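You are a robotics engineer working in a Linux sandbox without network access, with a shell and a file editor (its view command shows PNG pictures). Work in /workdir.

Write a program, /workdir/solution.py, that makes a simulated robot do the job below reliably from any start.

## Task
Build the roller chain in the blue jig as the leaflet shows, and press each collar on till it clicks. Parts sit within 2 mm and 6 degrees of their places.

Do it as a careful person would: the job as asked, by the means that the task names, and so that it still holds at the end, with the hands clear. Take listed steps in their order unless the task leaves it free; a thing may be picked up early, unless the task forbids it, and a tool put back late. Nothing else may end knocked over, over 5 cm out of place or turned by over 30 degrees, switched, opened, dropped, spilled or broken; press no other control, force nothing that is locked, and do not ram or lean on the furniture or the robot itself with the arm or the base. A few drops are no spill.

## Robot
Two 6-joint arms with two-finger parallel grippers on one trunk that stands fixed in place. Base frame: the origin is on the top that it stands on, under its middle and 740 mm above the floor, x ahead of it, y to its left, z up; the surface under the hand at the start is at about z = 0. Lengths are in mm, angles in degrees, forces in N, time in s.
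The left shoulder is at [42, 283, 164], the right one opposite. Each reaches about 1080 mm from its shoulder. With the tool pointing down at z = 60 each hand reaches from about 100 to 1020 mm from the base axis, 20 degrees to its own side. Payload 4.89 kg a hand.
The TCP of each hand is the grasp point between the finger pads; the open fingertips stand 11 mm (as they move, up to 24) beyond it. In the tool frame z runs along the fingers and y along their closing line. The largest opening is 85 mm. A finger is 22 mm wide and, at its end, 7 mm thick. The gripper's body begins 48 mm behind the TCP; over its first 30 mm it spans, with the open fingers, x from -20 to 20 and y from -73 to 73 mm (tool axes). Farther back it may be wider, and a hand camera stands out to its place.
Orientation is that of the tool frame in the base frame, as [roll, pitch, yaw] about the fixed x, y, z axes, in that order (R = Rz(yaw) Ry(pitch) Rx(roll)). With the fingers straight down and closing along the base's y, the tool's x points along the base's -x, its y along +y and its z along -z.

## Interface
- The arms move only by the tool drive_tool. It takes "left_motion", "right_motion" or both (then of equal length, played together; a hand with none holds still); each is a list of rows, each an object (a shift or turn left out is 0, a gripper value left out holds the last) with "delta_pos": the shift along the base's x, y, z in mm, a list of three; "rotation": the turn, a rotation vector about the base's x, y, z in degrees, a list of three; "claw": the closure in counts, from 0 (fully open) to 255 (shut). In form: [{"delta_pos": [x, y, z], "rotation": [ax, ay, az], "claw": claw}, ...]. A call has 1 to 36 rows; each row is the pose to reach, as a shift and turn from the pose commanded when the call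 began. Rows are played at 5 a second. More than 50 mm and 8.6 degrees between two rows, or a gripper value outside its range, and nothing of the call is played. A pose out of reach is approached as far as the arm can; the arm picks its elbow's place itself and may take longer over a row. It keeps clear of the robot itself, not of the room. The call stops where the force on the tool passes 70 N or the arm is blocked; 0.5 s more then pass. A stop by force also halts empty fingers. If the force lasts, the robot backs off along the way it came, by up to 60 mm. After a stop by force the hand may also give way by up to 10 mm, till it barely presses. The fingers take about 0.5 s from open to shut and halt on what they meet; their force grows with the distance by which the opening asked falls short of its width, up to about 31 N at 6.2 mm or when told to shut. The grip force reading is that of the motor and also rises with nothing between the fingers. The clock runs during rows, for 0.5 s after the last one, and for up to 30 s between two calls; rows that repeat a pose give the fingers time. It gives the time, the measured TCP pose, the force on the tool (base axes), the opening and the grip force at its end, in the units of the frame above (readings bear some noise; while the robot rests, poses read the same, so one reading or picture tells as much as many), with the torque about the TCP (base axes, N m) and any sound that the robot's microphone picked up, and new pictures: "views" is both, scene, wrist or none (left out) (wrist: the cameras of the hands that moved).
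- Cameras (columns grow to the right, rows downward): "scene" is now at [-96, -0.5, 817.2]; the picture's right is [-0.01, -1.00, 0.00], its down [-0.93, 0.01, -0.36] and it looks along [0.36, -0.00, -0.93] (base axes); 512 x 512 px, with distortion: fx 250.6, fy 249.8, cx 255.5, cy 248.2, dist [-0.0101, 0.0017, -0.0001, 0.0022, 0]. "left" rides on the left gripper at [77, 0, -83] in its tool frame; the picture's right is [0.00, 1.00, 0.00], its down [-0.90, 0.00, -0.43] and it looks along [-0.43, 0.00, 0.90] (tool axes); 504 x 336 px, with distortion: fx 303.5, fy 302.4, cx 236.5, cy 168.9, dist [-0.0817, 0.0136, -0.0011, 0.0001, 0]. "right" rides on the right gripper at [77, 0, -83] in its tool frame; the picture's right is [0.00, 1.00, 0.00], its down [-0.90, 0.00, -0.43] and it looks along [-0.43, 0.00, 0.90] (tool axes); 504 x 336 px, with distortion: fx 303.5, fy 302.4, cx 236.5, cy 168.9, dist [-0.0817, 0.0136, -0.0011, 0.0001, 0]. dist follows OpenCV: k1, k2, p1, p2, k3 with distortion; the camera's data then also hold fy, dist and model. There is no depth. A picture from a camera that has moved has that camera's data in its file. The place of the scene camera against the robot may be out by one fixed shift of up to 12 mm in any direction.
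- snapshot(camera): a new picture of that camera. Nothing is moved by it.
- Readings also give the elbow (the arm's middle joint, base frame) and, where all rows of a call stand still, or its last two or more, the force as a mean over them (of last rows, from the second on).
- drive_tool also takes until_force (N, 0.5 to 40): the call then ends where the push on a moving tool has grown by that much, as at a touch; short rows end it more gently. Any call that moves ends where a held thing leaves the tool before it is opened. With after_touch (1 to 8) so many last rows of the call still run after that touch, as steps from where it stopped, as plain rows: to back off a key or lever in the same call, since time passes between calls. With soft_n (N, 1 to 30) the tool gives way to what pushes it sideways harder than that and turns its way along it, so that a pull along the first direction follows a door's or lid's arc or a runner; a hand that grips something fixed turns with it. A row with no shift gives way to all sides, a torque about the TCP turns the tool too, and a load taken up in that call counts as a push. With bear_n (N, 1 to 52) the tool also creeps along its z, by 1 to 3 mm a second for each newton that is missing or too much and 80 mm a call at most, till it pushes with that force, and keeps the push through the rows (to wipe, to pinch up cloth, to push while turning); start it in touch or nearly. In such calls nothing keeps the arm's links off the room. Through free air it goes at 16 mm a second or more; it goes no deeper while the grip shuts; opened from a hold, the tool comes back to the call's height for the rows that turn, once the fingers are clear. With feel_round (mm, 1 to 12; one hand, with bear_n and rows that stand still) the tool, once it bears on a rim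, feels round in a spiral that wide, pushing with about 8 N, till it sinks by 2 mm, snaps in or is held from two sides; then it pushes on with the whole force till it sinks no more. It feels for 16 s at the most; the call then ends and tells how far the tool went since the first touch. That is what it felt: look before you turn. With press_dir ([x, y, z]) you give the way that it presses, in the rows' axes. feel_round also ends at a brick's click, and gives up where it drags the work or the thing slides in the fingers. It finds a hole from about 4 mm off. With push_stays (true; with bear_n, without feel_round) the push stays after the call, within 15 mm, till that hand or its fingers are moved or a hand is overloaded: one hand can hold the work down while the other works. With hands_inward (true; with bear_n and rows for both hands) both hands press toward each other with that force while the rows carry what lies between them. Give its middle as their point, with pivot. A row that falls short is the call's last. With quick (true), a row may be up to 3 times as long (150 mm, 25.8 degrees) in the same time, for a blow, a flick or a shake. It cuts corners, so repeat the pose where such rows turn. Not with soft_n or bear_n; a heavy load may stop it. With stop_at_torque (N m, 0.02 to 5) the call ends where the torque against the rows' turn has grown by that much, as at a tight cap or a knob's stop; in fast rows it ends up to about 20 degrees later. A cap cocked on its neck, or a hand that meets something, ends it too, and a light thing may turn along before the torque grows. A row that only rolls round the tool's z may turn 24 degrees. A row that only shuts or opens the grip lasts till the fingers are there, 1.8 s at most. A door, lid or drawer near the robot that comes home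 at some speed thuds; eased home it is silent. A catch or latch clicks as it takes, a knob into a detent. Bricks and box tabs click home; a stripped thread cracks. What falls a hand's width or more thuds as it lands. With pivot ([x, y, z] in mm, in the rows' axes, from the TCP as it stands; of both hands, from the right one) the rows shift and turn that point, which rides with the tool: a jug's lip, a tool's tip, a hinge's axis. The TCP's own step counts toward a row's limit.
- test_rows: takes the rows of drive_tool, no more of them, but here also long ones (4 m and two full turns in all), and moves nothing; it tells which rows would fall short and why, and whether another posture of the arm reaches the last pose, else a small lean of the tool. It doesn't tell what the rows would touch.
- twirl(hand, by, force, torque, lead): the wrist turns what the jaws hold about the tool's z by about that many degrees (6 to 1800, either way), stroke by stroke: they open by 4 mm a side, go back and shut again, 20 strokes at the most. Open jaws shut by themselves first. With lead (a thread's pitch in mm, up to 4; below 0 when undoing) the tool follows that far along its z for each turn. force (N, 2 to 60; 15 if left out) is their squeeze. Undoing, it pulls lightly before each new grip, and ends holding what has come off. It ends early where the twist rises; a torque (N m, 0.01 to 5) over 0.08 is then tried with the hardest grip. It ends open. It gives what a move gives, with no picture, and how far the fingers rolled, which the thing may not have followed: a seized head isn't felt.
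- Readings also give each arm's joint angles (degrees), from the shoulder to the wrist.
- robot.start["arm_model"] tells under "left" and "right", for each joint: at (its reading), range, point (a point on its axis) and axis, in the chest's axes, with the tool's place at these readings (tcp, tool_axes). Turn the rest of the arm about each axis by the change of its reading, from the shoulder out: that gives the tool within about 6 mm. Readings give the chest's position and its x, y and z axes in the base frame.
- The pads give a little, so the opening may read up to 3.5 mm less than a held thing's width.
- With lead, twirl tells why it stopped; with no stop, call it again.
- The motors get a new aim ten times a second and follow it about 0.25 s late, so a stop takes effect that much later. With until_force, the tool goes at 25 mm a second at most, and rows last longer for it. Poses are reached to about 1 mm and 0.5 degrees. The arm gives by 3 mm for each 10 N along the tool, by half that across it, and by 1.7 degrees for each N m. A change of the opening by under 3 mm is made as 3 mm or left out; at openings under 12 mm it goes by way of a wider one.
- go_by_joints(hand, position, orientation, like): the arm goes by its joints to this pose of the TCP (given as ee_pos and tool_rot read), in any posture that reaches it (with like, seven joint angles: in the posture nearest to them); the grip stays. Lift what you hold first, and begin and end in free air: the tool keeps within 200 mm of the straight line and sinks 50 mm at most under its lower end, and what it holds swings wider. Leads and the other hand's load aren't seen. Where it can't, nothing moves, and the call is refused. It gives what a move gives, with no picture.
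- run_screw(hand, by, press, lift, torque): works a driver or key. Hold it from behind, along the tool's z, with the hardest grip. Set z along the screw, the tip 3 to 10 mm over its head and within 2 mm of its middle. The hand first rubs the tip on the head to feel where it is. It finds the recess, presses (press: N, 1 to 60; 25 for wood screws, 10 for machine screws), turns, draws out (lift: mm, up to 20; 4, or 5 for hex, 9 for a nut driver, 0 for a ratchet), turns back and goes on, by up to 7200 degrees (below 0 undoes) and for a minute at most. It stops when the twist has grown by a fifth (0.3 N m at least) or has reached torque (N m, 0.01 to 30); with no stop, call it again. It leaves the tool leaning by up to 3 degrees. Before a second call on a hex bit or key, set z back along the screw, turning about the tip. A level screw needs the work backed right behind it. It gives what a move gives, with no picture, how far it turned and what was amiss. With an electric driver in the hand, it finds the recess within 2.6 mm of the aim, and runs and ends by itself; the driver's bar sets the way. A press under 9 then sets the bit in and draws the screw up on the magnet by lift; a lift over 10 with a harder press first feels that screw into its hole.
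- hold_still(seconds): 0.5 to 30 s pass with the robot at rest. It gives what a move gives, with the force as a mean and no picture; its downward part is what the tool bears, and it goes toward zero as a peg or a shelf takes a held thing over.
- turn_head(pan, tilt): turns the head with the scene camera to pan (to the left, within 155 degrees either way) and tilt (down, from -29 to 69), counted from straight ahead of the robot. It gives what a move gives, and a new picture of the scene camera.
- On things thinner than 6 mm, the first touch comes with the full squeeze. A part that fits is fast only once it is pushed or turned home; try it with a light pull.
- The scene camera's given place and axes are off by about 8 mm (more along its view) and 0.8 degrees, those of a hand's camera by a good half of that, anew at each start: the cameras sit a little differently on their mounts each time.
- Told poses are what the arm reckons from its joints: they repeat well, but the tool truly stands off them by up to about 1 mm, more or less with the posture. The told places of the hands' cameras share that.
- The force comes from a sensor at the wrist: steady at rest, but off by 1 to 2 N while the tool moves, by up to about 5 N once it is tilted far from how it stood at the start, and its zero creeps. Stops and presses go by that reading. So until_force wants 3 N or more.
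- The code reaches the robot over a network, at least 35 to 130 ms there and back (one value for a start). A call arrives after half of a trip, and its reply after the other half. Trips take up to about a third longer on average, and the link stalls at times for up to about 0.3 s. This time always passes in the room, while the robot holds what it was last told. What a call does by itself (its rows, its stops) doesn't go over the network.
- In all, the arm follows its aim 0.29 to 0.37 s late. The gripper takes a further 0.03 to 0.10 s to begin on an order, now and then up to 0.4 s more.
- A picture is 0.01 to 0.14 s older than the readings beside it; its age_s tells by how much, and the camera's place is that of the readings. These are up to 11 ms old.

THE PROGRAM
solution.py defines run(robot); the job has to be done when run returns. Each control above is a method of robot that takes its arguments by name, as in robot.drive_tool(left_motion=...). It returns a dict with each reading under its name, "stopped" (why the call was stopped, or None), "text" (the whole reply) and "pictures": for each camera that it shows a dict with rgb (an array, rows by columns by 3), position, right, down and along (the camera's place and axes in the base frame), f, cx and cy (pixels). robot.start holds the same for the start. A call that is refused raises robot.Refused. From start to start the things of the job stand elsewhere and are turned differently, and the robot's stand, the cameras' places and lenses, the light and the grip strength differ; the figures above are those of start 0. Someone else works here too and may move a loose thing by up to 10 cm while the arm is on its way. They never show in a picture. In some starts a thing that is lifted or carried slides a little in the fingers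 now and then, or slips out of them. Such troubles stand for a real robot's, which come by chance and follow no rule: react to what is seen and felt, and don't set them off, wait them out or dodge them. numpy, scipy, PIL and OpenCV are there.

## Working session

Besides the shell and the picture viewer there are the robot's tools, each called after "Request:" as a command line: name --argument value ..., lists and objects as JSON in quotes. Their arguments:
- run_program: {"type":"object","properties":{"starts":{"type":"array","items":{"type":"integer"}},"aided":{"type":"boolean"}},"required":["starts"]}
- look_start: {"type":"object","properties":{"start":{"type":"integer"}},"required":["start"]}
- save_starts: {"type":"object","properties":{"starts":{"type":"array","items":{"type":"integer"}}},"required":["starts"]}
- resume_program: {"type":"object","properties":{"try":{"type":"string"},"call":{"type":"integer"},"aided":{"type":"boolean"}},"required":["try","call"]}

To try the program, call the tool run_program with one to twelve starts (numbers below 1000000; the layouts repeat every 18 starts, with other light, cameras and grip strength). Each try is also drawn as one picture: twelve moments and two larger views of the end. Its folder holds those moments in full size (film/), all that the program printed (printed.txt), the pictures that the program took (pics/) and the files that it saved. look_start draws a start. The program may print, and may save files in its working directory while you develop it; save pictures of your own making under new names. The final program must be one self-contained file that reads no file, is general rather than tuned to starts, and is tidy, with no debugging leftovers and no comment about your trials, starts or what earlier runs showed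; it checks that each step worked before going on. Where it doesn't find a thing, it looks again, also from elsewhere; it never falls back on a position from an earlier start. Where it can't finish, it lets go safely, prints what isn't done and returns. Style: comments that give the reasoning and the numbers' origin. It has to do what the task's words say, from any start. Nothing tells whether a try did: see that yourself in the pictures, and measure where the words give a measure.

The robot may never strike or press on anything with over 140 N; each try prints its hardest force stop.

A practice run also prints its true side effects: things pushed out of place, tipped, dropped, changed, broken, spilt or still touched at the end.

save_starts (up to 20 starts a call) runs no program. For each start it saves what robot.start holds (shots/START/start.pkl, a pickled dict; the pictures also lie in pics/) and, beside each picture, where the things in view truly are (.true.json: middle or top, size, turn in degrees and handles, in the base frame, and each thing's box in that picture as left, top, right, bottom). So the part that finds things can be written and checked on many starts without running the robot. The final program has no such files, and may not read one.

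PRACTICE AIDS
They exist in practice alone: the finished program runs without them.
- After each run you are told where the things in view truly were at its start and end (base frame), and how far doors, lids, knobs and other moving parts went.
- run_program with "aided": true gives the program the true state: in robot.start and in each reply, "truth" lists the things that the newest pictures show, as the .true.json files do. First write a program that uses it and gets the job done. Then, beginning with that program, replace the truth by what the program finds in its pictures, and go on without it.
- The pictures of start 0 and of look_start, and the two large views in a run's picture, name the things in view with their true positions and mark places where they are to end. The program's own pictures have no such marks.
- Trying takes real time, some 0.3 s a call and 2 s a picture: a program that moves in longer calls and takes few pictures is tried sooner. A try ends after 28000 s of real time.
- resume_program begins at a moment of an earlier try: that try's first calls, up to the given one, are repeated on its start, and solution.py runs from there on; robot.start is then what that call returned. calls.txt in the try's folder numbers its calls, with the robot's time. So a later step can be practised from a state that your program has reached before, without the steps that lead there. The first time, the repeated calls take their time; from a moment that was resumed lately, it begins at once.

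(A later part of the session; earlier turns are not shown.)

```bash
cd /workdir && cat src/d_find.py src/e_arm.py
```

```text
# ---------------------------------------------------------------------------------------------
# Finding the jig and the parts
# ---------------------------------------------------------------------------------------------

def grid_points(xs, ys, z):
    x, y = np.meshgrid(xs, ys, indexing="ij")
    return np.stack([x, y, np.full_like(x, z)], -1)


def disc(radius):
    return cv2.getStructuringElement(cv2.MORPH_ELLIPSE, (2 * radius + 1, 2 * radius + 1))


def balance(pictures):
    """Sets a camera's gains by the mat, the commonest colour on the bench; a camera's cast may be strong."""
    points = grid_points(np.arange(100, 430, 6.0), np.arange(-450, 250, 6.0), 0.0).reshape(-1, 3)
    seen = mat = np.concatenate([picture.at(picture.raw, points)[picture.shows(points)] for picture in pictures])
    for _ in range(3):
        miss = abs(chroma_of(seen) - np.median(chroma_of(mat), axis=0)).max(1)
        mat = seen[miss <= np.quantile(miss, 0.4)]
    pictures[0].camera.gains = np.float32((42, 90, 73)) / np.median(mat, axis=0)


def find_slab(picture, colour, half, top):
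    """The x, y and yaw of the patch of that colour which best has that size at that height, or None."""
    points = grid_points(np.arange(50, 600, 2.0), np.arange(-680, 400, 2.0), top)
    patches = picture.sample(picture.colour(colour), picture.pixels(points)) > 0.5
    patches[patches] = picture.shows(points[patches])
    labels, count = ndimage.label(ndimage.binary_closing(patches, iterations=3))
    best, least = None, 0.35
    for label in 1 + np.argsort(np.bincount(labels.ravel(), minlength=2)[1:])[::-1][:min(count, 8)]:
        middle, sides, angle = cv2.minAreaRect(points[labels == label][:, :2].astype(np.float32))
        # A side face adds up to 10 mm to the width, hence the looser measure across.
        wrong = abs(max(sides) / (2 * half[0]) - 1) + 0.4 * abs(min(sides) / (2 * half[1]) - 1)
        if wrong < least:
            best, least = (*middle, wrap(angle + (90 if sides[1] > sides[0] else 0) - 90, 180) + 90), wrong
    return best


def calibrate(pictures, jig):
    """Fits the camera's mounting error and the jig's place to pictures of the jig from one hand.

    Gives the jig as this arm reckons it, and how well the pictures agree.
    """
    camera = pictures[0].camera
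    balance(pictures)

    def outline_of(outline):
        def trial(values):
            camera.set_error(values[3:])
            return placed(outline, *frame_at(values))
        return trial

    # The scene camera may have put the jig 25 mm out, so first try at which shift it is blue within and not without.
    patches = [picture.patches("blue") for picture in pictures]
    shifts = grid_points(np.arange(-36, 37, 3.0), np.arange(-36, 37, 3.0), 0.0).reshape(-1, 3)
    inside, outside = (shifts[:, None] + placed(rectangle(JIG_HALF, JIG_TOP, by), *jig)[:, 0] for by in (6, -8))
    match = 0.0
    for picture, patch in zip(pictures, patches):
        contrast = picture.sample(patch, picture.pixels(inside)) - picture.sample(patch, picture.pixels(outside))
        match += np.average(contrast, axis=1, weights=picture.shows(inside) * picture.shows(outside) + 1e-6)
    spread = np.array([10, 10, 2, 5, 5, 5, 0.5, 0.5, 0.5])
    values = np.r_[(jig[0] + shifts[match.argmax()])[:2], bearing(jig[1][:, 0]), np.zeros(6)]
    # The hand camera's told place puts it up to 30 pixels out.
    values = fit(pictures, outline_of(JIG_RIM), values, spread, (30, 20, 12, 8), patches)
    values = fit(pictures, outline_of(JIG_RIM), values, spread, (8, 5))
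    whole = np.concatenate([JIG_RIM, JIG_MARKS])
    values = fit(pictures, outline_of(whole), values, spread, (4, 3, 2, 2))
    face = placed(rectangle(JIG_HALF, JIG_TOP, 8), *frame_at(values))[:, 0]
    seen = np.concatenate([picture.at(picture.chroma, face)[picture.shows(face)] for picture in pictures])
    # The mat's redness depends on glare; the jig's doesn't.
    camera.tint = float(np.median(seen[:, 0])) + 0.35
    # The rim alone would agree with a jig that is shifted along itself, so the marks have to agree too.
    rim, marks = ([picture.support(outline[picture.shows(outline[:, 0])]) for picture in pictures]
                  for outline in (placed(JIG_RIM, *frame_at(values)), placed(JIG_MARKS, *frame_at(values))))
    return frame_at(values), min(*rim, np.median(marks))


def align(scene, jig):
    """Corrects the scene camera's told place, which puts things up to 25 mm out, by the known jig."""
    def rim(values):
        scene.camera.set_error(values)
        return placed(JIG_RIM, *jig)

    fit([scene], rim, np.zeros(6), (7, 7, 9, 0.6, 0.6, 0.6), (12, 8, 5, 3, 2), [scene.patches("blue")])


class Plan:
    """A picture laid out flat on the bench, to be searched for round edges and faces.

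    A level plane at another height shows as this plan scaled about the point under the camera.
    """

    def __init__(self, picture):
        self.picture, self.eye = picture, picture.eye
        self.step = self.eye[2] / 380  # a little finer than the pixels
        centre = self.eye - picture.axes[2] * self.eye[2] / picture.axes[2, 2]
        offsets = np.arange(-430, 430) * self.step
        self.points = grid_points(centre[0] + offsets, centre[1] + offsets, 0.0)
        self.pixels = picture.pixels(self.points)
        coarse = picture.shows(self.points[2::4, 2::4]).astype(np.uint8)
        self.shown = cv2.erode(cv2.resize(coarse, self.pixels.shape[:2], interpolation=cv2.INTER_NEAREST),
                               np.ones((7, 7), np.uint8)).astype(np.float32)
        flat = cv2.GaussianBlur(picture.sample(np.log(picture.smooth + 20), self.pixels), (0, 0), 0.7)
        down, across = np.gradient(flat, axis=(0, 1))
        xx, yy, xy = (down * down).sum(2), (across * across).sum(2), (down * across).sum(2)
        # An edge's direction as a doubled angle, so that light on dark counts like dark on light.
        weight = self.shown / (xx + yy + 0.05 ** 2)
        self.direction = ((xx - yy) * weight, 2 * xy * weight)

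    def colour(self, name):
        return self.picture.sample(self.picture.colour(name), self.pixels) * self.shown

    def scale(self, z):
        return self.eye[2] / (self.eye[2] - z)

    def lifted(self, image, z):
        """An image of the plan, moved so that each cell tells of the point at height z over it."""
        scale = self.scale(z)
        under = (self.eye[:2] - self.points[0, 0, :2]) / self.step
        matrix = np.array([[scale, 0, under[1] * (1 - scale)], [0, scale, under[0] * (1 - scale)]])
        return cv2.warpAffine(image, matrix, image.shape, flags=cv2.INTER_LINEAR | cv2.WARP_INVERSE_MAP)

    def offsets(self, z, radius):
        size = self.step / self.scale(z)
        half = int(radius / size) + 3
        return *(np.mgrid[-half:half + 1, -half:half + 1] * size), size

    def ring(self, z, radius):
        """How much of a circle at that height is lined with edges."""
        x, y, size = self.offsets(z, radius)
        r2 = x * x + y * y + 1e-9
        weight = np.exp(-0.5 * ((np.sqrt(r2) - radius) / (0.7 * size)) ** 2)
        weight /= weight.sum()
        kernels = ((x * x - y * y) / r2 * weight, 2 * x * y / r2 * weight)
        return self.lifted(sum(cv2.filter2D(field, -1, kernel) for field, kernel in zip(self.direction, kernels)), z)

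    def face(self, image, z, inner, outer):
        """The mean of an image over a flat ring at that height."""
        x, y, size = self.offsets(z, outer)
        r = np.hypot(x, y)
        kernel = ramp(outer - r, -size / 2, size / 2) * (ramp(r - inner, -size / 2, size / 2) if inner else 1)
        return self.lifted(cv2.filter2D(image, -1, kernel / kernel.sum()), z)

    def bar(self, image, z, length, width, yaw):
        """By how much an image is greater within a level bar than beside it and beyond its ends."""
        x, y, _ = self.offsets(z, length / 2 + 9)
        along, across = (abs(x * way[0] + y * way[1]) for way in (heading(yaw), heading(yaw + 90)))
        along, across = along - length / 2, across - width / 2
        within = (along < -3) & (across < -1.5)
        beside = (along < -7) & (abs(across - 4.5) < 1.5)
        beyond = (abs(along - 6) < 2) & (across < 0)
        kernel = within / within.sum() - beside / beside.sum() - beyond / beyond.sum()
        return self.lifted(cv2.filter2D(image, -1, kernel), z)

    def peaks(self, score, least, apart, most=16):
        """The places, best first, where score is the greatest of its surroundings."""
        size = 2 * int(apart / self.step) + 1
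        cells = np.argwhere((score >= least) & (score == cv2.dilate(score, np.ones((size, size), np.uint8))))
        cells = sorted(map(tuple, cells), key=lambda cell: -score[cell])[:most]
        return [(self.points[cell].copy(), float(score[cell])) for cell in cells]


# Spreads of fits: a part slides over its floor, turns on it too, or may lean on something.
SLIDING, TURNING, LEANING = (3, 3, 0, 0, 0, 0), (3, 3, 0, 0, 0, 5), (3, 3, 6, 10, 10, 5)


def find_pins(plan, floor, ground):
    """Standing pins: a steel rim on ground of that colour and a small steel disc straight over it."""
    grey, rim, top = plan.colour("grey"), floor + HEAD_TOP, floor + HEIGHT["pin"]
    head = plan.ring(rim, HEAD_RADIUS).clip(0) * plan.face(grey, rim, 4.5, 6.5)
    tip = plan.ring(top, TIP_RADIUS).clip(0) * plan.face(grey, top, 0, 1.8)
    on_ground = ramp(plan.face(plan.colour(ground), floor, 9.5, 13), 0.1, 0.3)
    pins = []
    for place, score in plan.peaks(np.sqrt(abs(head * (tip + 0.1))) * on_ground, 0.22, 12):
        pin = fit_part([plan.picture], resting("pin", place + floor * UP), SLIDING, (2, 1.5))
        pins.append(replace(pin, score=pin.score * min(1.0, score / 0.45)))
    return pins


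def find_lying(plan, kind, length, width, z, known):
    """Steel parts on their sides: grey bars that aren't known parts. A pin's head may be at either end."""
    grey, yaws = plan.colour("grey"), np.arange(0, 180, 15)
    if kind == "link":
        # Close the window, 12 mm wide, between its two plates.
        grey = cv2.morphologyEx(grey, cv2.MORPH_CLOSE, disc(round(9 / plan.step)))
    elif kind == "plate":
        # Only its upper edge shows, which is too thin for these steps of yaw.
        grey = cv2.dilate(grey, disc(round((width - HEIGHT[kind]) / 2 / plan.step)))
    scores = np.array([plan.bar(grey, z, length, width, yaw) for yaw in yaws])
    parts = []
    for place, _ in plan.peaks(cv2.GaussianBlur(scores.max(0), (0, 0), 1.0), 0.5, 25, 5):
        row, column = np.round((place - plan.points[0, 0])[:2] / plan.step).astype(int)
        yaw = yaws[scores[:, row, column].argmax()]
        guesses = [resting(kind, place, yaw + turned, True) for turned in ((90, -90) if kind == "pin" else (-5, 0, 5))]
        if not any(other.score > 0.85 and in_line(plan.picture, guesses[0], other) for other in known):
            fits = [fit_part([plan.picture], guess, TURNING, (5, 3, 2, 1.5)) for guess in guesses]
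            parts.append(max(fits, key=lambda part: part.score))
    # Half hidden, too many things look like a bar.
    return [part for part in parts if plan.picture.shows(part.body, border=8).all()]


def find_plates(plan, top):
    """Outer plates and roller links: two steel eyes a pitch apart, with steel between them."""
    picture, grey = plan.picture, plan.colour("grey")
    eye = (plan.ring(top, HOLE_RADIUS) + plan.ring(top, EYE_RADIUS)).clip(0) * plan.face(grey, top, 6, 10.5) ** 2
    eyes = [place + top * UP for place, _ in plan.peaks(eye, 0.4, 10, 30)]
    parts = []
    for a, b in combinations(eyes, 2):
        face = np.linspace(a, b, 13)[2:-2]
        if abs(gap(a, b) - PITCH) > 4.5 or picture.at(picture.colour("grey"), face).mean() < 0.7:
            continue
        # Plates are 1.6 to 3 times as bright as the mat and yellowish, links 0.8 to 1.9 times and bluish.
        red, blue = np.median(picture.at(picture.chroma, face), axis=0) - (picture.camera.tint, 0)
        brightness = np.median(picture.at(picture.smooth, face)[:, 1]) / picture.mat_brightness
        beside = np.concatenate([face + 19 * heading(bearing(b - a) + side) for side in (90, -90)])
        on_rest = picture.at(picture.colour("wood"), beside).mean() > 0.25
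        kind = "plate" if brightness + 5 * (red - blue) + 0.5 * on_rest > 1.95 else "link"
        if top < HEIGHT[kind]:
            continue
        part = fit_part([picture], resting(kind, (a + b) / 2 - HEIGHT[kind] * UP, bearing(b - a)), TURNING)
        leaning = part if part.score > 0.8 else fit_part([picture], part, LEANING, (4, 3, 2, 1.5))
        parts.append(leaning if leaning.lean > 5 else part)
    return parts


def find_brass(plan):
    """Rough places of collars, whichever way they lie: small patches of brass."""
    brass, z = plan.colour("brass"), 13.0
    score = plan.face(brass, z, 0, 8.5) - plan.face(brass + 0.5 * plan.colour("wood"), z, 13, 17)
    return [Part("collar", place + (z - HEIGHT["collar"]) * UP, np.eye(3), min(1.0, value / 0.5))
            for place, value in plan.peaks(score, 0.25, 14)]


def find_parts(plan, on_edge=False):
    parts = [*find_pins(plan, 0.0, "mat"), *find_pins(plan, JIG_TOP, "blue"), *find_brass(plan),
             *find_plates(plan, HEIGHT["plate"]), *find_plates(plan, HEIGHT["link"]),
             *find_plates(plan, HEIGHT["link"] + JIG_TOP)]
    return [*parts, *find_lying(plan, "pin", HEIGHT["pin"], 2 * SHANK_RADIUS, 6.0, parts),
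            *find_lying(plan, "link", LENGTH, HEIGHT["link"], 14.0, parts),
            *(find_lying(plan, "plate", LENGTH + 3, 10.0, 21.0, parts) if on_edge else ())]


def measure(pictures, part, floors):
    """The part as two close looks from different heights show it, on whichever floor they agree on."""
    def trials(yaw, lying, spread):
        for floor in floors:
            trial = resting(kind, np.r_[part.middle[:2], floor], yaw, lying)
            trial = trial.moved((sight * (trial.middle[2] - part.middle[2]) / sight[2]) * (1, 1, 0))
            yield fit_part(pictures, trial, spread, (6, 4, 3, 2, 1.5))

    kind, sight, yaw = part.kind, part.middle - pictures[-1].eye, bearing(part.axes[:, 0])
    spread = SLIDING if kind in ROUND and not part.lying else TURNING
    best = max(trials(yaw, part.lying, spread), key=lambda trial: trial.score)
    others = []
    if best.score < 0.8 and kind == "collar":
        others = [trial for yaw in range(0, 180, 20) for trial in trials(yaw, True, (3, 3, 0, 0, 0, 10))]
    elif best.score < 0.8 and kind != "pin":
        others = [fit_part(pictures, start, LEANING, (8, 6, 4, 3, 2, 1.5)) for start in (part, best)]
    return max([best, *others], key=lambda trial: trial.score)


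def in_line(picture, part, other):
    """Whether the picture shows the two at one spot, as one part taken for two heights would be."""
    if part.kind != other.kind and (part.kind in ROUND or other.kind in ROUND):
        return False
    a, b = ((each.middle if part.lying or other.lying else each.top) - picture.eye for each in (part, other))
    return np.linalg.norm(np.cross(a, b)) < 11 * np.linalg.norm(a)


# ---------------------------------------------------------------------------------------------
# The arms. A pose is [x, y, z, yaw, pitch] of the TCP. At yaw 0 the fingers close along y, with
# the camera on the robot's side; a positive pitch turns the camera up about the closing line.
# ---------------------------------------------------------------------------------------------

SIDE = {"right": 1, "left": -1}
OTHER = {"right": "left", "left": "right"}

# From robot.start["arm_model"].
BASE_X, BASE_Y, SHOULDER_Z = 60.0, 420.0, 164.0
UPPER_ARM, FOREARM, OFFSET, NECK, HAND = 425.0, 392.2, 134.0, 100.0, 242.0


def make_pose(place, yaw, pitch=0.0):
    return np.array([*place, yaw, pitch], float)


def at_height(pose, z):
    return make_pose((pose[0], pose[1], z), *pose[3:])


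def tool_axes(pose):
    ahead, pitch = heading(pose[3]), math.radians(pose[4])
    return np.array([math.sin(pitch) * UP - math.cos(pitch) * ahead, heading(pose[3] + 90),
                     -math.cos(pitch) * UP - math.sin(pitch) * ahead]).T


def pose_of(place, axes):
    return make_pose(place, bearing(axes[:, 1]) - 90, math.degrees(math.atan2(axes[2, 0], -axes[2, 2])))


def arm_base(hand):
    return np.array([BASE_X, -BASE_Y * SIDE[hand], 0.0])


def arm_heading(hand, wrist):
    """Where the arm's plane points: it passes the wrist by OFFSET on the outer side."""
    reach = wrist - arm_base(hand)
    return bearing(reach) - SIDE[hand] * math.degrees(math.asin(OFFSET / max(OFFSET, gap(reach, (0, 0)))))


def unwound(hand, pose):
    """The pose with its yaw counted so that turning to it never takes the wrist through its stop."""
    ahead = arm_heading(hand, pose[:3] - HAND * tool_axes(pose)[:, 2])
    return make_pose(pose[:3], ahead + wrap(pose[3] - ahead), pose[4])


def parked(hand, swing):
    """High over the bench. Swung inward, the arm turns its wide shoulder away from the parts."""
    side = SIDE[hand]
    return make_pose(arm_base(hand) + turn(UP, side * swing) @ (380, side * OFFSET, 640), side * swing)


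def row_of_balls(a, b, radius, count):
    return np.c_[np.linspace(a, b, count), np.full(count, radius)]


# Balls as x, y, z and radius, sized from the pictures and from the poses that test_rows refuses.
HEAD_MOUNT = np.concatenate([row_of_balls((0, 0, 10), (0, 0, 65), 34, 3),
                             row_of_balls((-20, 0, 105), (-240, 0, 620), 35, 14), [(-96, 0, 830, 65)]])
# A block overhangs the mount's foot, and the robot doesn't keep clear of it by itself: its two corners.
BLOCK = np.array([(-50.0, -27.0, 80.0), (73.0, 27.0, 105.0)])
MOUNT_SOLIDS = [arc(0, 30, 60, 16)[:, 0], np.array(list(product(*BLOCK.T)))]
# The gripper: linkage, body, fingers, the camera on its bracket, and a housing opposite to it.
GRIPPER = np.array([(0, 45, -68, 22), (0, -45, -68, 22), (0, 0, -100, 38), (0, 25, -28, 20), (0, -25, -28, 20),
                    (0, 0, 5, 18), (0, 0, 5, 18), (40, 0, -108, 24), (68, 0, -97, 20),
                    *((-44, y, z, 21) for y in (8, -8) for z in (-95, -122))], float)
# Those are for openings up to 33 mm. Fully open, linkage and fingers have moved by so much (see finger_boxes).
SPREAD = np.zeros_like(GRIPPER)
SPREAD[:7, 1:3] = (7, 0), (-7, 0), (0, 0), (30, -10), (-30, -10), (39, -11), (-39, -11)


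def arm_balls(hand, pose, opening=0.0):
    """Balls that fill the arm, as (base to upper arm, elbow to wrist, hand); None if out of reach."""
    axes, base = tool_axes(pose), arm_base(hand)
    wrist = pose[:3] - HAND * axes[:, 2]
    direction = arm_heading(hand, wrist)
    ahead, left = heading(direction), heading(direction + 90)
    inward, shoulder = SIDE[hand] * left, base + SHOULDER_Z * UP
    neck = np.cross(axes[:, 2], left)
    # Keep off the wrist's singular posture and 7 degrees off its last joint's stops.
    if np.linalg.norm(neck) < 0.6 or abs(math.degrees(math.atan2(neck @ axes[:, 1], -neck @ axes[:, 0]))) > 168:
        return None
    knuckle = wrist - NECK * neck / np.linalg.norm(neck) - OFFSET * inward
    out, up = (knuckle - shoulder) @ ahead, knuckle[2] - SHOULDER_Z
    span = math.hypot(out, up)
    # The elbow folds to a span of 118 mm and stretches to 817 mm.
    if gap(wrist, base) < OFFSET + 30 or not 128 < span < 806:
        return None
    rise = math.atan2(up, out) + math.acos((UPPER_ARM ** 2 + span ** 2 - FOREARM ** 2) / (2 * UPPER_ARM * span))
    if rise > math.radians(170):
        return None
    elbow = shoulder + UPPER_ARM * (math.cos(rise) * ahead + math.sin(rise) * UP)
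    beside = OFFSET * inward
    upper = [[(*(base + 10 * UP), 76)], row_of_balls(base + 70 * UP, shoulder, 83, 3),
             row_of_balls(shoulder + beside / 2, shoulder + beside, 63, 2),
             row_of_balls(shoulder + beside, elbow + beside, 54, 9)]
    lower = [row_of_balls(elbow + beside, elbow, 61, 3), row_of_balls(elbow, knuckle, 44, 10),
             row_of_balls(knuckle, knuckle + beside, 45, 4)]
    gripper = GRIPPER + SPREAD * ramp(opening, 33, 85)
    grip = [row_of_balls(knuckle + beside, wrist, 45, 3), row_of_balls(wrist, pose[:3] - 140 * axes[:, 2], 39, 3),
            np.c_[pose[:3] + gripper[:, :3] @ axes.T, gripper[:, 3]]]
    return tuple(np.concatenate(balls) for balls in (upper, lower, grip))


def ball_gap(a, b):
    return float((np.linalg.norm(a[:, None, :3] - b[:, :3], axis=2) - a[:, 3:] - b[:, 3]).min())


@cache
def finger_points(opening):
    """Points on the faces of both fingers, at most 6 mm apart, in the tool frame."""
    points = []
    for half, y0, y1, z0, z1 in finger_boxes(opening)[:3]:
        lines = [np.linspace(a, b, int((b - a) / 6) + 2) for a, b in ((-half, half), (y0, y1), (z0, z1))]
        box = np.stack(np.meshgrid(*lines, indexing="ij"), -1)
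        face = np.ones(box.shape[:3], bool)
        face[1:-1, 1:-1, 1:-1] = False
        points += [box[face], box[face] * (1, -1, 1)]
    return np.concatenate(points)
```

```bash
cd /workdir && cat src/f_bench.py src/g_motion.py
```

```text
# ---------------------------------------------------------------------------------------------
# The bench: what stands on it, and how much room that leaves
# ---------------------------------------------------------------------------------------------

class Leaflet:
    """An A3 sheet that stands like a tent, given by the middle of its front edge and its yaw."""
    HALF, LENGTH, DEPTH, LEAN = 210.0, 297.0, 200.0, 63.0
    SLOPE = turn((0, 1, 0), -LEAN)[:, 0]

    def __init__(self, values):
        self.first = self.values = np.array(values, float)

    @classmethod
    def outline(cls, values, inset=0.0):
        """Its front edge and the lower part of its sides, which have the mat behind them."""
        a, b = (cls.SLOPE * inset + (0, side * (cls.HALF - inset), 0) for side in (1, -1))
        edges = [segment(a, b, 20), segment(a, a + 170 * cls.SLOPE, 10), segment(b, b + 170 * cls.SLOPE, 10)]
        return placed(np.concatenate(edges), *frame_at(values))

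    @classmethod
    def find_all(cls, scene, nearest):
        """Tries all places beyond x = nearest for a frame that is white within and not without."""
        white = cv2.GaussianBlur(scene.colour("grey"), (0, 0), 1.5)
        places = grid_points(np.arange(nearest, 640, 10.0), np.arange(-560, 760, 12.0), 0.0).reshape(-1, 3)
        yaws = np.arange(-24, 25, 4.0)
        scores = np.array([sum(sign * scene.sample(white, scene.pixels(
            places[:, None] + cls.outline((0, 0, yaw), 14 * sign)[:, 0])).mean(1) for sign in (1, -1)) for yaw in yaws])
        leaflets = []
        while scores.max() > 0.4:
            yaw, k = np.unravel_index(scores.argmax(), scores.shape)
            guess = (*places[k, :2], yaws[yaw])
            leaflets.append(cls(fit([scene], cls.outline, guess, (10, 10, 3), (4, 3, 2), [100 * white])))
            scores[:, abs(places[:, 1] - places[k, 1]) < 1.8 * cls.HALF] = 0
        return leaflets

    def refine(self, pictures):
        """The scene camera may be 20 mm out; the calibrated hand cameras know better."""
        images = [picture.patches("mat") for picture in pictures]
        self.values = fit(pictures, self.outline, self.first, (10, 10, 2), (22, 14, 8, 4, 3), images)

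    def distance(self, points):
        local = (points - (*self.values[:2], 0)) @ turn(UP, self.values[2])
        deep, across, z = local[..., 0], local[..., 1], local[..., 2]
        front = z * self.SLOPE[0] - deep * self.SLOPE[2]
        outside = np.maximum(np.maximum(front, z - self.LENGTH * self.SLOPE[2]), deep - self.DEPTH)
        return np.hypot(np.maximum(outside, 0), np.maximum(abs(across) - self.HALF, 0))


class Slab:
    """The rest or the board. Parts may lie on them or against them, and they aren't fixed."""

    def __init__(self, colour, solids):
        self.colour, self.solids, self.values = colour, solids, None
        self.half, self.top = solids[0][2, :2], solids[0][2, 2]

    def rim(self, values):
        return placed(rectangle(self.half, self.top), *frame_at(values))

    def follow(self, picture):
        """Fits its rim where it was last seen; failing that, where the picture shows a patch like it."""
        def fits(guess):
            values = fit([picture], self.rim, guess, (6, 6, 3), (12, 7), [picture.patches(self.colour)])
            values = fit([picture], self.rim, values, (2, 2, 1), (5, 3, 2))
            shown = self.rim(values)[picture.shows(self.rim(values)[:, 0])]
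            if len(shown) > 40 and picture.support(shown) > 0.6:
                self.values = values
            return self.values is values

        if self.values is None or not fits(self.values):
            guess = find_slab(picture, self.colour, self.half, self.top)
            if guess:
                fits(guess)

    def floors(self, part):
        """The heights at which it may hold that part."""
        near = self.values is None or (abs(part.into(*frame_at(self.values)).middle[:2]) < self.half + 15).all()
        return {solid[0, 2] for solid in self.solids if near}


class Bench:
    CELL = 2.0
    SURE = 0.75  # parts score 0.8 or more, their look-alikes 0.7 at the most

    def __init__(self, scene, jig):
        self.jig, self.overviews, self.plate_falls = jig, [], []
        self.loose, self.built, self.refuted = [], [], []  # the last weren't there on a close look
        self.leaflets = Leaflet.find_all(scene, jig[0][0] + 90)
        self.slabs = [Slab("wood", REST_SOLIDS), Slab("grey", BOARD_SOLIDS)]
        for slab in self.slabs:
            slab.follow(scene)
        # The mat ends at a wall on the right and at the back.
        wide = grid_points(np.arange(0, 1000, 8.0), np.arange(-1100, 400, 8.0), 0.0)
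        mat = (scene.sample(scene.colour("mat"), scene.pixels(wide)) > 0.5) & scene.shows(wide)
        mat = wide[ndimage.binary_opening(mat, np.ones((5, 5)))]
        self.right_wall, self.back_wall = mat[:, 1].min(), mat[:, 0].max()
        self.points = grid_points(np.arange(-60, 660, self.CELL),
                                  np.arange(self.right_wall, jig[0][1] + 520, self.CELL), 0.0)
        self.bare, self.red = np.zeros((2, *self.points.shape[:2]), bool)

    def on_grid(self, plan, image):
        scale, corner = self.CELL / plan.step, (self.points[0, 0] - plan.points[0, 0]) / plan.step
        return cv2.warpAffine(image, np.array([[scale, 0, corner[1]], [0, scale, corner[0]]]), self.bare.shape[::-1],
                              flags=cv2.INTER_LINEAR | cv2.WARP_INVERSE_MAP) > 0.5

    def note(self, picture, close_to=None):
        """Takes in what a hand camera shows, and gives the cells that it saw and those that were bare.

        A cell is bare if mat shows behind its foot or behind the point 12 mm over it. From afar a
        cell may be hidden by anything, so only a close look can take the bareness away again.
        """
        plan = Plan(picture)
        mat, red = plan.colour("mat"), plan.colour("red")
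        seen = self.on_grid(plan, np.minimum(plan.shown, plan.lifted(plan.shown, BOARD_TOP)))
        if close_to is None:
            self.overviews = self.overviews[-11:] + [picture]
            for leaflet in self.leaflets:
                leaflet.refine(self.overviews)
        else:
            self.bare &= ~(seen & (np.linalg.norm(self.points[..., :2] - close_to[:2], axis=2) < 50))
        bare = self.on_grid(plan, np.maximum(mat, plan.lifted(mat, BOARD_TOP)))
        self.bare |= bare
        self.red |= self.on_grid(plan, np.minimum(red, plan.lifted(red, FENCE_TOP - 6)))
        for slab in self.slabs:
            slab.follow(picture)
        self.note_parts(plan, close_to)
        return seen, bare

    def note_parts(self, plan, close_to):
        picture = plan.picture
        found = []
        for part in sorted(find_parts(plan, on_edge=bool(self.plate_falls)), key=lambda part: -part.score):
            sight = np.linspace(picture.eye, part.middle, 120)
            printed = any(leaflet.distance(sight).min() < 4 for leaflet in self.leaflets)
            twice = any(in_line(picture, part, other) for other in found + self.built)
            # The chain's bright rims look like bars.
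            twice |= part.lying and any(other.meets(sight, 2) for other in self.built)
            on_jig = abs(part.into(*self.jig).middle)
            post = part.kind == "pin" and gap(on_jig, (POST_X, 0)) < 14
            # A plate on its edge looks like the jig's label or a dish's rim, so it counts only where one has fallen.
            rim = part.kind == "plate" and part.lying and (
                gap(on_jig, (0, JIG_HALF[1])) < 16 or all(gap(part.middle, place) > 180 for place in self.plate_falls))
            if part.score >= self.SURE and not (printed or twice or post or rim):
                found.append(part)
        for old in self.loose:
            spots = old.middle + (old.body - old.middle) * 0.7
            gone = picture.shows(spots).all() and picture.at(picture.colour("mat"), spots).mean() > 0.85
            gone |= close_to is not None and gap(old.middle, close_to) < 25
            if not gone and not any(in_line(picture, new, old) for new in found):
                found.append(old)
        self.loose = found

    def doubt(self, part):
        return sum(other.kind == part.kind and gap(other.middle, part.middle) < 30 for other in self.refuted)

    def trusted(self):
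        """The loose parts, without what has twice turned out to be something else."""
        return [part for part in self.loose if self.doubt(part) < 2]

    def in_the_way(self, part):
        """Whether the fingers, which reach 31 mm to either side of the chain, could meet the part."""
        x, y, _ = abs(part.into(*self.jig).body).T
        return bool(((x < JIG_HALF[0]) & (y < 33)).any())

    def floors(self, part):
        """The heights at which a part that was seen there may rest."""
        x, y, _ = abs(part.into(*self.jig).middle)
        floors = {0.0}.union(*(slab.floors(part) for slab in self.slabs))
        if x < JIG_HALF[0] + 10 and y < JIG_HALF[1] + 10:
            return {*floors, JIG_TOP, *(round(other.top[2], 1) for other in self.built if other.kind not in ROUND)}
        return {*floors, FENCE_TOP}

    def fixtures(self):
        """The jig, and the slabs that have been found, each as its solids and its frame."""
        return [(JIG_SOLIDS, self.jig),
                *((slab.solids, frame_at(slab.values)) for slab in self.slabs if slab.values is not None)]

    def room(self, hand, pose, opening, others):
        """How many mm the arm keeps from walls, leaflets, the head's mount, itself and other balls."""
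        balls = arm_balls(hand, pose, opening)
        if balls is None:
            return -math.inf
        upper, lower, grip = balls
        moving = np.concatenate([upper[4:], lower, grip])
        x, y, radius = moving[:, 0], moving[:, 1], moving[:, 3]
        # The robot keeps 15 mm from itself, and 40 mm from the same arm's shoulder; the walls are known to 10 mm.
        itself = min(ball_gap(moving, others) - 15, ball_gap(grip, upper) - 40, ball_gap(grip[6:], lower[:12]) - 15)
        walls = min((y - radius).min() - self.right_wall, self.back_wall - (x + radius).max()) - 10
        low_things = (moving[:, 2] - radius)[:-len(GRIPPER)].min() - FENCE_TOP
        # The fingers' balls are 7 mm wider than the fingers.
        block = (np.linalg.norm(moving[:, :3] - moving[:, :3].clip(*BLOCK), axis=1) - radius).min() + 7
        leaflets = [(leaflet.distance(moving[:, :3]) - radius).min() for leaflet in self.leaflets]
        return min(itself, walls, low_things, block, *leaflets)


def depth_in(mask):
    """How far each cell lies inside a mask."""
    return cv2.distanceTransform(mask.astype(np.uint8), cv2.DIST_L2, 5)


class Relief:
    """The heights of the low things round a place, in cells of 1 mm, for the fingers to keep off."""
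    HALF = 180
    UNKNOWN_TOP = 30.0  # over the samples, and under the fingers' linkage

    def __init__(self, bench, centre, target=None, by_feel=True):
        self.corner = centre[:2] - self.HALF
        covered, red = (cv2.warpAffine(
            mask.astype(np.uint8), np.c_[np.eye(2), (self.corner - bench.points[0, 0, :2])[::-1]] / bench.CELL,
            (2 * self.HALF,) * 2, flags=cv2.INTER_NEAREST | cv2.WARP_INVERSE_MAP, borderMode=cv2.BORDER_REPLICATE) > 0
            for mask in (~bench.bare, bench.red))
        known = self.heights(place + solid @ axes.T for solids, (place, axes) in bench.fixtures() for solid in solids)
        covered &= depth_in(known == 0) > 4
        # Things narrower than 40 mm are parts, which are drawn below from what is known of them.
        wide = covered & (depth_in(depth_in(covered) <= 20) <= 28)
        fence = covered & (depth_in(~red) <= 2)
        # A leaning part's height is known to 2 mm only, so the fingers feel for what is under it.
        give = 2.0 * bool(target and by_feel and 1 < target.lean < 50)
        # What the target stands on is no higher than its lowest point.
        propped = target and (target.floor > 6 or give)
        standing = max(0.0, target.floor - 3 * (target.lean > 1)) if propped else self.UNKNOWN_TOP
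        if target and not propped:
            wide &= depth_in(~self.footprint(target.body)) > 7
        parts = self.heights(MOUNT_SOLIDS + [part.body for part in bench.loose + bench.built if part is not target])
        self.height = np.max([wide * standing, fence * FENCE_TOP, known - give, parts], axis=0)
        self.levels = np.unique(self.height)[1:]
        self.distance = np.array([depth_in(self.height < level) - (depth_in(self.height >= level) - 1).clip(0)
                                  for level in self.levels] + [np.full(self.height.shape, 999, np.float32)])

    def heights(self, solids):
        return np.max([self.footprint(points) * round(points[:, 2].max(), 1) for points in solids], axis=0)

    def footprint(self, points):
        hull = cv2.convexHull(np.round(points[:, 1::-1] - self.corner[::-1]).astype(np.int32))
        return cv2.fillConvexPoly(np.zeros((2 * self.HALF,) * 2, np.uint8), hull, 1) > 0

    def cells(self, points):
        return tuple(np.clip(np.round(points[:, :2] - self.corner).astype(int), 0, 2 * self.HALF - 1).T)

    def hidden(self, part, eye):
        """The share of a part, and of a margin round it, that can't be seen from there."""
        points = part.top + (part.body - part.middle)[::6] * (1.4, 1.4, 0)
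        rays = np.linspace(points, points + 0.6 * (eye - points), 30).reshape(-1, 3)
        return float((self.height[self.cells(rays)] > rays[:, 2]).reshape(30, -1).any(0).mean())

    def clearance(self, points, z):
        """How far points are, sideways, from everything that reaches up to z; below 0 inside it."""
        return self.distance[(np.searchsorted(self.levels, z), *self.cells(points))]

    def room(self, pose, opening):
        """How many mm the gripper keeps, sideways, from everything that reaches up to it."""
        fingers, body = finger_points(opening), GRIPPER[GRIPPER[:, 2] < -50]
        points = pose[:3] + np.concatenate([fingers, body[:, :3]]) @ tool_axes(pose).T
        radius = np.r_[np.zeros(len(fingers)), body[:, 3]]
        lowest = points[:, 2] - radius
        if lowest[len(fingers):].min() < 12:
            return -math.inf
        return float((self.clearance(points, lowest) - radius).min())


# ---------------------------------------------------------------------------------------------
# Moving
# ---------------------------------------------------------------------------------------------

class Trouble(Exception):
    """A step went wrong in a way that looking again and trying again may mend."""


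class Slipped(Trouble):
    pass


class NoWay(Trouble):
    pass


class GiveUp(Exception):
    pass


COMFORT = 25.0  # room that is as good as any more
IDLE_SWING = 65.0
CLEAR_Z = 68.0  # pins in the jig reach up to 54.5 mm
HOVER_Z = 90.0  # of the TCP, so that the fingertips pass over them


def claw_for(opening):
    """From the openings that the gripper reads at these counts."""
    return round(float(np.interp(opening, (0, 8.5, 18.2, 25.3, 35, 52, 85), (255, 229, 200, 180, 150, 100, 0))))


def between(a, b, step):
    """Poses from just after a to b, within a row's limits of 50 mm and 8.6 degrees."""
    count = math.ceil(max(np.linalg.norm(b[:3] - a[:3]) / step, np.linalg.norm(b[3:] - a[3:]) / 7.8, 0.5))
    return list(np.linspace(a, b, count + 1)[1:])


class Arms:
    """One arm works at a time, while the other is parked."""

    def __init__(self, robot):
        self.robot, self.reply, self.bench, self.hand = robot, robot.start, None, "right"
        self.cameras = {hand: Camera() for hand in SIDE}
        self.aims = {hand: self.tool(hand) for hand in SIDE}
        self.holding, self.clicked = None, False
        self.idle = {hand: np.concatenate([*arm_balls(hand, parked(hand, IDLE_SWING)), HEAD_MOUNT]) for hand in SIDE}

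    def tool(self, hand=None):
        """The measured place and axes of a hand."""
        hand = hand or self.hand
        return (np.array(self.reply[f"{hand}_ee_pos"], float),
                Rotation.from_euler("xyz", self.reply[f"{hand}_tool_rot"], degrees=True).as_matrix())

    @property
    def pose(self):
        return unwound(self.hand, pose_of(*self.aims[self.hand]))

    @property
    def width(self):
        return self.reply[f"{self.hand}_width"]

    @property
    def picture(self):
        return Picture(self.reply["pictures"][self.hand], self.cameras[self.hand], self.tool(), self.width)

    def room(self, hand, pose, opening=0.0):
        return self.bench.room(hand, pose, opening, self.idle[OTHER[hand]])

    def play(self, poses, opening=None, look=False, touch=None):
        """Drives through poses; with touch, until the push has grown by that, and tells if it did."""
        hand = self.hand
        # The arm follows a third of a second late: repeat the last pose, for a sharp picture.
        poses = poses + [poses[-1]] * 2
        while poses:
            # Twenty rows turn by less than 180 degrees, so their rotation vectors don't wrap.
            count = 36 if touch else 20
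            now, poses = poses[:count], poses[count:]
            place, axes = self.aims[hand]
            rows = [{"delta_pos": (pose[:3] - place).tolist(),
                     "rotation": Rotation.from_matrix(tool_axes(pose) @ axes.T).as_rotvec(degrees=True).tolist(),
                     **({} if opening is None else {"claw": claw_for(opening)})} for pose in now]
            options = {"until_force": touch} if touch else {}
            try:
                self.reply = self.robot.drive_tool(**{f"{hand}_motion": rows}, **options,
                                                   views="wrist" if look and not poses else "none")
            except self.robot.Refused as refusal:
                self.aims[hand] = self.tool()
                raise Trouble(f"a move was refused ({refusal})") from refusal
            self.clicked |= any(word in line for line in self.reply["text"].splitlines() if line.startswith("heard")
                                for word in ("snap", "click"))
            stopped, short = self.reply["stopped"], "out of reach" in self.reply["text"]
            # Rows count from the commanded pose, which is known exactly unless the call was cut short.
            # The arm comes to rest within 0.5 mm of it, so a greater miss is an error in that reckoning.
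            astray = not poses and np.linalg.norm(self.tool()[0] - now[-1][:3]) > 1.0
            pushed = np.linalg.norm(self.reply[f"{hand}_wrist_force"]) > 3
            unknown = stopped or short or (astray and not pushed)
            self.aims[hand] = self.tool() if unknown else (now[-1][:3], tool_axes(now[-1]))
            if self.holding and self.width < self.holding - 3:
                self.holding = None
                raise Slipped("the part slipped out of the fingers")
            if stopped and touch and "as much as was asked" in stopped:
                return True
            if stopped or short:
                raise Trouble(stopped or "a pose was out of reach")
        return False

    def go(self, *stops, step=45.0, **options):
        """Straight lines through the stops, with a pause at each so that no corner is cut."""
        poses, last = [], self.pose
        for stop in stops:
            poses += between(last, stop, step) + [stop]
            last = stop
        return self.play(poses[:-1], **options)

    def route(self, goal, lowest, opening):
        """Stops on the shortest roomy way to goal that runs no lower than lowest."""
        hand, start, goal = self.hand, self.pose, unwound(self.hand, goal)
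        up, over = (at_height(pose, max(pose[2], lowest)) for pose in (start, goal))
        wish = min(COMFORT, self.room(hand, up, opening), self.room(hand, over, opening)) - 2

        @cache
        def penalty(a, b):
            room = min(self.room(hand, pose, opening) for pose in between(stops[a], stops[b], 25))
            return 40 * max(0.0, wish - room) if room >= min(wish, 4) else math.inf

        stops = [up, over]
        if penalty(0, 1) > 0:
            places = product((-90, 0, 70, 140), range(-300, 301, 100), (min(up[2], over[2]), 300))
            detours = (unwound(hand, make_pose(self.bench.jig[0] + place, *end[3:]))
                       for place, end in product(places, (up, over)))
            stops += [pose for pose in detours if self.room(hand, pose, opening) > wish]
        # A degree takes as long as 5 mm, a stop as 60 mm. Only the legs of the best way so far are checked.
        spots = np.array(stops) * (1, 1, 1, 5, 5)
        lengths = np.linalg.norm(spots[:, None] - spots, axis=2) + 60
        costs = lengths.copy()
        for _ in range(1500):
            before, chain = dijkstra(costs, indices=0, return_predecessors=True)[1], [1]
            if before[1] < 0:
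                break
            while chain[0] != 0:
                chain.insert(0, before[chain[0]])
            leg = next((leg for leg in pairwise(chain) if costs[leg] < lengths[leg] + penalty(*leg)), None)
            if leg is None:
                way = [start, *(stops[k] for k in chain), goal]
                return [b for a, b in pairwise(way) if not np.allclose(a, b, atol=0.5)] or [goal]
            costs[leg] += penalty(*leg)
        raise NoWay("there is no free way")

    def travel(self, goal, lowest=HOVER_Z, opening=None, look=False):
        stops = self.route(goal, lowest, self.width if opening is None else opening)
        self.go(*stops, step=35.0 if self.holding else 45.0, opening=opening, look=look)

    def rise(self, z=HOVER_Z, **options):
        self.go(at_height(self.pose, max(self.pose[2], z)), **options)

    def swing(self, hand, to):
        """Turns a parked arm about its base."""
        self.hand = hand
        swings = np.linspace(SIDE[hand] * self.pose[3], to, 13)
        self.play([parked(hand, swing) for swing in swings[1:]])

    def wake(self):
        """Parks both hands, which start over the leaflets: straight up first."""
        for self.hand in SIDE:
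            self.go(at_height(self.pose, max(self.pose[2], 420)), unwound(self.hand, parked(self.hand, 0)), opening=85)

    def use(self, hand):
        """Both arms can't be swung inward at once, so they change over by way of straight ahead."""
        if hand != self.hand:
            self.travel(parked(self.hand, 0))
            self.swing(hand, 0)
            self.swing(OTHER[hand], IDLE_SWING)
            self.hand = hand

    def grip(self, width, narrowest):
        """Shuts the fingers on something that should be so wide; the pads give by up to 3.5 mm."""
        self.play([self.pose] * 2, opening=0)
        if not narrowest - 3.5 < self.width < width + 2.5:
            raise Trouble(f"the fingers closed to {self.width:.0f} mm, not {width:.0f}")
        self.holding = self.width

    def release(self, opening):
        self.holding = None
        self.play([self.pose] * 2, opening=opening)
```

```bash
cd /workdir && cat src/h_grasp.py
```

```text
# ---------------------------------------------------------------------------------------------
# Ways to take a part and to put it down
# ---------------------------------------------------------------------------------------------

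WIDTH = {"pin": 2 * SHANK_RADIUS, "plate": 18.5, "link": 18.5, "collar": 2 * COLLAR_RADIUS}
# Fingertips over the part's floor: a pin is held above its centre of weight. They would ride up over a plate
# that they overlap by under 3 mm, so for a plate they are aimed to just bear on its floor.
TIPS = {"pin": 24.0, "plate": -0.5, "link": 7.0, "collar": 1.8}
SLACK = {"pin": 4.0, "plate": 0.8, "link": 4.0, "collar": 2.3}  # how much higher they may be and still hold
PITCH_RANGE = (-42.0, 55.0)  # beyond it the camera or the housing opposite comes too near the mat


@dataclass
class Grasp:
    pose: np.ndarray
    width: float
    opening: float
    cost: float
    exact: bool  # good enough to build with; else the part is first set aside on the mat
    rights: bool = True  # else a lying pin can only be moved to where it can be stood up
    hand: str = ""


def grasp_pose(point, yaw, pitch, shift, tips, width, slack=math.inf):
    """Fingers round a point, moved by shift along their width, their lowest corner at height tips.

    Leaning pads reach far down only near that corner: at the point, their edge is at most slack above it.
    """
    axes, low = tool_axes(make_pose(point, yaw, pitch)), math.copysign(11, pitch)
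    corner = point - (shift + low) * axes[:, 0]
    corner += axes[:, 2] * (tips - corner[2]) / axes[2, 2]
    rise = gap(corner, point) * abs(math.tan(math.radians(pitch)))
    if rise > slack:
        corner[:2] += (point - corner)[:2] * (1 - slack / rise)
    return make_pose(corner + low * axes[:, 0] - tip_reach(width) * axes[:, 2], yaw, pitch)


def grasps_of(part):
    if part.lying:
        return [*righting_grasps(part), *(moving_grasps(part) if part.kind == "pin" else ())]
    # Only on the mat or the rest is a part's height known well enough to build with at once.
    exact = part.lean < 1 and (abs(part.floor) < 1 or (part.kind == "plate" and abs(part.floor - REST_TOP) < 1))
    return round_grasps(part, exact) if part.kind in ROUND else long_grasps(part, exact)


def round_grasps(part, exact):
    """From any side; in a tight place with the part off the pads' middle, or with the tool leaning."""
    width, lifts = WIDTH[part.kind], (0, 7) if part.kind == "pin" else (0,)
    upright = product((0,), (0, 5, -5), lifts, (10, 6))
    leaning = [(pitch, 6 * np.sign(pitch), 0, 8) for pitch in (8, -8, 15, -15, 30, -30, 42)]
    for (pitch, shift, lift, spare), yaw in product([*upright, *leaning], range(0, 360, 15)):
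        pose = grasp_pose(part.middle, yaw, pitch, shift, part.floor + TIPS[part.kind] + lift, width, SLACK[part.kind])
        # A pin's fingers open wider than its head, so that they clear it in a pocket's rim too.
        yield Grasp(pose, width, max(width, 2 * HEAD_RADIUS) + spare, abs(pitch) + abs(shift) + lift + 10 - spare,
                    exact and pitch == 0)


def long_grasps(part, exact):
    """By the waist if there is room, else with the tool leaning away, by one eye or by both ends."""
    def grasp(along, yaw, pitch, width, opening, cost, exact=False):
        point = part.middle + along * part.axes[:, 0]
        # On a part that leans on something, pitch counts from where the tips lie flush with its underside.
        slope, drop = (part.axes[:, 2] @ heading(way) for way in (yaw, yaw + 90))
        # A round edge meets the pad at one point, so there the pad's lowest corner has to be.
        flush = pitch == 0 or width == WIDTH[kind]
        under = point[2] - HEIGHT[kind] / 2 - abs(drop) * width / 2 - 11 * abs(slope) * flush
        tips = max(part.floor, under) + TIPS[kind]
        pose = grasp_pose(point, yaw, pitch + math.degrees(math.asin(slope)), 0, tips, width,
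                          math.inf if flush else SLACK[kind])
        return Grasp(pose, width, opening, cost, exact)

    kind, ahead, level = part.kind, bearing(part.axes[:, 0]), part.lean < 1
    for yaw, pitch in product((ahead, ahead + 180), (0, 5, -5, 15, -15, 25, -25, 38, -38)):
        # The pads meet the hollow waist with their two edges, and the higher one would ride up over a plate.
        if kind == "link" or pitch == 0:
            yield grasp(0, yaw, pitch, WIDTH[kind], 31, 3 * abs(pitch), exact and abs(pitch) < 10)
        if abs(part.axes[2, 0]) < 0.2:
            yield grasp(0, yaw + 90, pitch, LENGTH, 85, 20 + abs(pitch))
        # Taken askew, a part turns square to the pads as they shut.
        for side, askew in product((1, -1), (0, 20, -20, 35, -35) if level else (0,)):
            yield grasp(side * PITCH / 2, yaw + askew, pitch, 2 * EYE_RADIUS, 33 + abs(askew) / 2,
                        30 + abs(pitch) + 2 * abs(askew))


def righting_grasps(part):
    """Across a part on its side, with the tool leaning so that it can swing the part upright."""
    kind, ahead = part.kind, bearing(part.axes[:, 2])
    width = WIDTH[kind] if kind in ROUND else LENGTH
    point = part.origin + 28 * part.axes[:, 2] if kind == "pin" else part.middle
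    pitches, asides = (-35, 50, -25, -10, 25, 0), (0, 4, -4, 8, -8)
    for yaw, pitch, aside, spare in product((ahead, ahead + 180), pitches, asides, (11, 7)):
        # The pads' lowest corners reach under the point, which so lies equally far from both their edges.
        inset = (point[2] - part.floor) / (abs(math.sin(math.radians(pitch))) + math.cos(math.radians(pitch)))
        pose = grasp_pose(point, yaw, pitch, aside - np.sign(pitch) * max(0.0, 11 - inset), part.floor + 0.8, width)
        needed = upright_pitch(squared(part.into(pose[:3], tool_axes(pose))))
        # Let go within 40 degrees of upright, any part but a pin falls the right way.
        short = abs(needed - np.clip(needed, *PITCH_RANGE))
        if short < (12 if kind == "pin" else 40):
            yield Grasp(pose, width, min(85, width + spare), short + aside ** 2 / 2 + 11 - spare, False)


def moving_grasps(pin):
    """Where a lying pin can't be swung upright, it is moved first: by its shank, its head or both its ends."""
    # Leaning pads would ride up over the tapered tip.
    holds = (*product((28, 17), (0, 20, -20)), (37, 0), (44, 0))
    shank = [(along, 0, pitch, 0, WIDTH["pin"]) for along, pitch in holds]
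    ends = [(HEIGHT["pin"] / 2, 90, 0, shift, HEIGHT["pin"]) for shift in (0, 7, -7)]
    head = (-5, 0, 0, 0, 2 * HEAD_RADIUS)
    for (along, turned, pitch, shift, width), flip, spare in product((*shank, *ends, head), (0, 180), (11, 6)):
        pose = grasp_pose(pin.origin + along * pin.axes[:, 2], bearing(pin.axes[:, 2]) + turned + flip, pitch, shift,
                          pin.floor + 0.8, width, slack=2.0)
        cost = 100 + abs(along - 25) + abs(shift) + abs(pitch) + 11 - spare
        yield Grasp(pose, width, width + spare, cost, exact=False, rights=False)


def pushes_of(part, ahead):
    """Poses of the shut fingertips just behind a part, from which they can push it ahead."""
    body = part.body
    rear = (body @ ahead).min()
    # The tips go down to the part's rear end, or where that is raised, to the very rear of it.
    heights = {round(body[body @ ahead < rear + deep, 2].min() + 0.8) for deep in (8, 1)}
    for tips, turned, pitch in product(heights, range(0, 360, 45), (0, 20, -20, 35, -35)):
        pose = grasp_pose(np.r_[part.middle[:2], tips], bearing(ahead) + turned, pitch, -11 * np.sign(pitch), tips, 0)
        fingers = pose[:3] + finger_points(0) @ tool_axes(pose).T
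        front = (fingers @ ahead)[fingers[:, 2] < body[:, 2].max() + 2].max()
        # The sloping end of a leaning finger would ride up over the part.
        if pitch * tool_axes(pose)[:, 0] @ ahead < 0.1:
            yield pose + np.r_[(rear - front - 3) * ahead, 0, 0]


def squared(held):
    """A part in the tool frame, as the flat pads centre it and turn it square to themselves."""
    closing = np.array([0.0, 1.0, 0.0])
    if held.kind in ROUND and abs(held.axes[1, 2]) < 0.7:
        across = closing - held.axes[:, 2] * held.axes[1, 2]
    else:
        nearest = np.argmax(abs(held.axes[1]))
        across = held.axes[:, nearest] * np.sign(held.axes[1, nearest])
    held = held.moved(-closing * held.middle[1], np.degrees(np.cross(across / np.linalg.norm(across), closing)))
    # All but a pin are the same either way up.
    flip = held.kind != "pin" and abs(wrap(upright_pitch(held) - np.mean(PITCH_RANGE))) > 90
    return held.moved(np.zeros(3), 180 * flip * closing)


def upright_pitch(held):
    """The tool's pitch at which the held part stands upright."""
    return math.degrees(math.atan2(held.axes[0, 2], -held.axes[2, 2]))


def hanging(held, pitch):
    """The held part about the TCP, with the tool at yaw 0 and that pitch."""
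    return held.out_of(np.zeros(3), tool_axes(make_pose((0, 0, 0), 0, pitch)))


def seating_poses(held, seat):
    """The poses that put the held part on its seat, either way round."""
    pitch = upright_pitch(held)
    level = hanging(held, pitch)
    first = bearing(seat.axes[:, 0]) - (0 if held.kind in ROUND else bearing(level.axes[:, 0]))
    return [make_pose(seat.origin - turn(UP, yaw) @ level.origin, yaw, pitch)
            for yaw in first + np.arange(0, 360, 30 if held.kind in ROUND else 180)]
```

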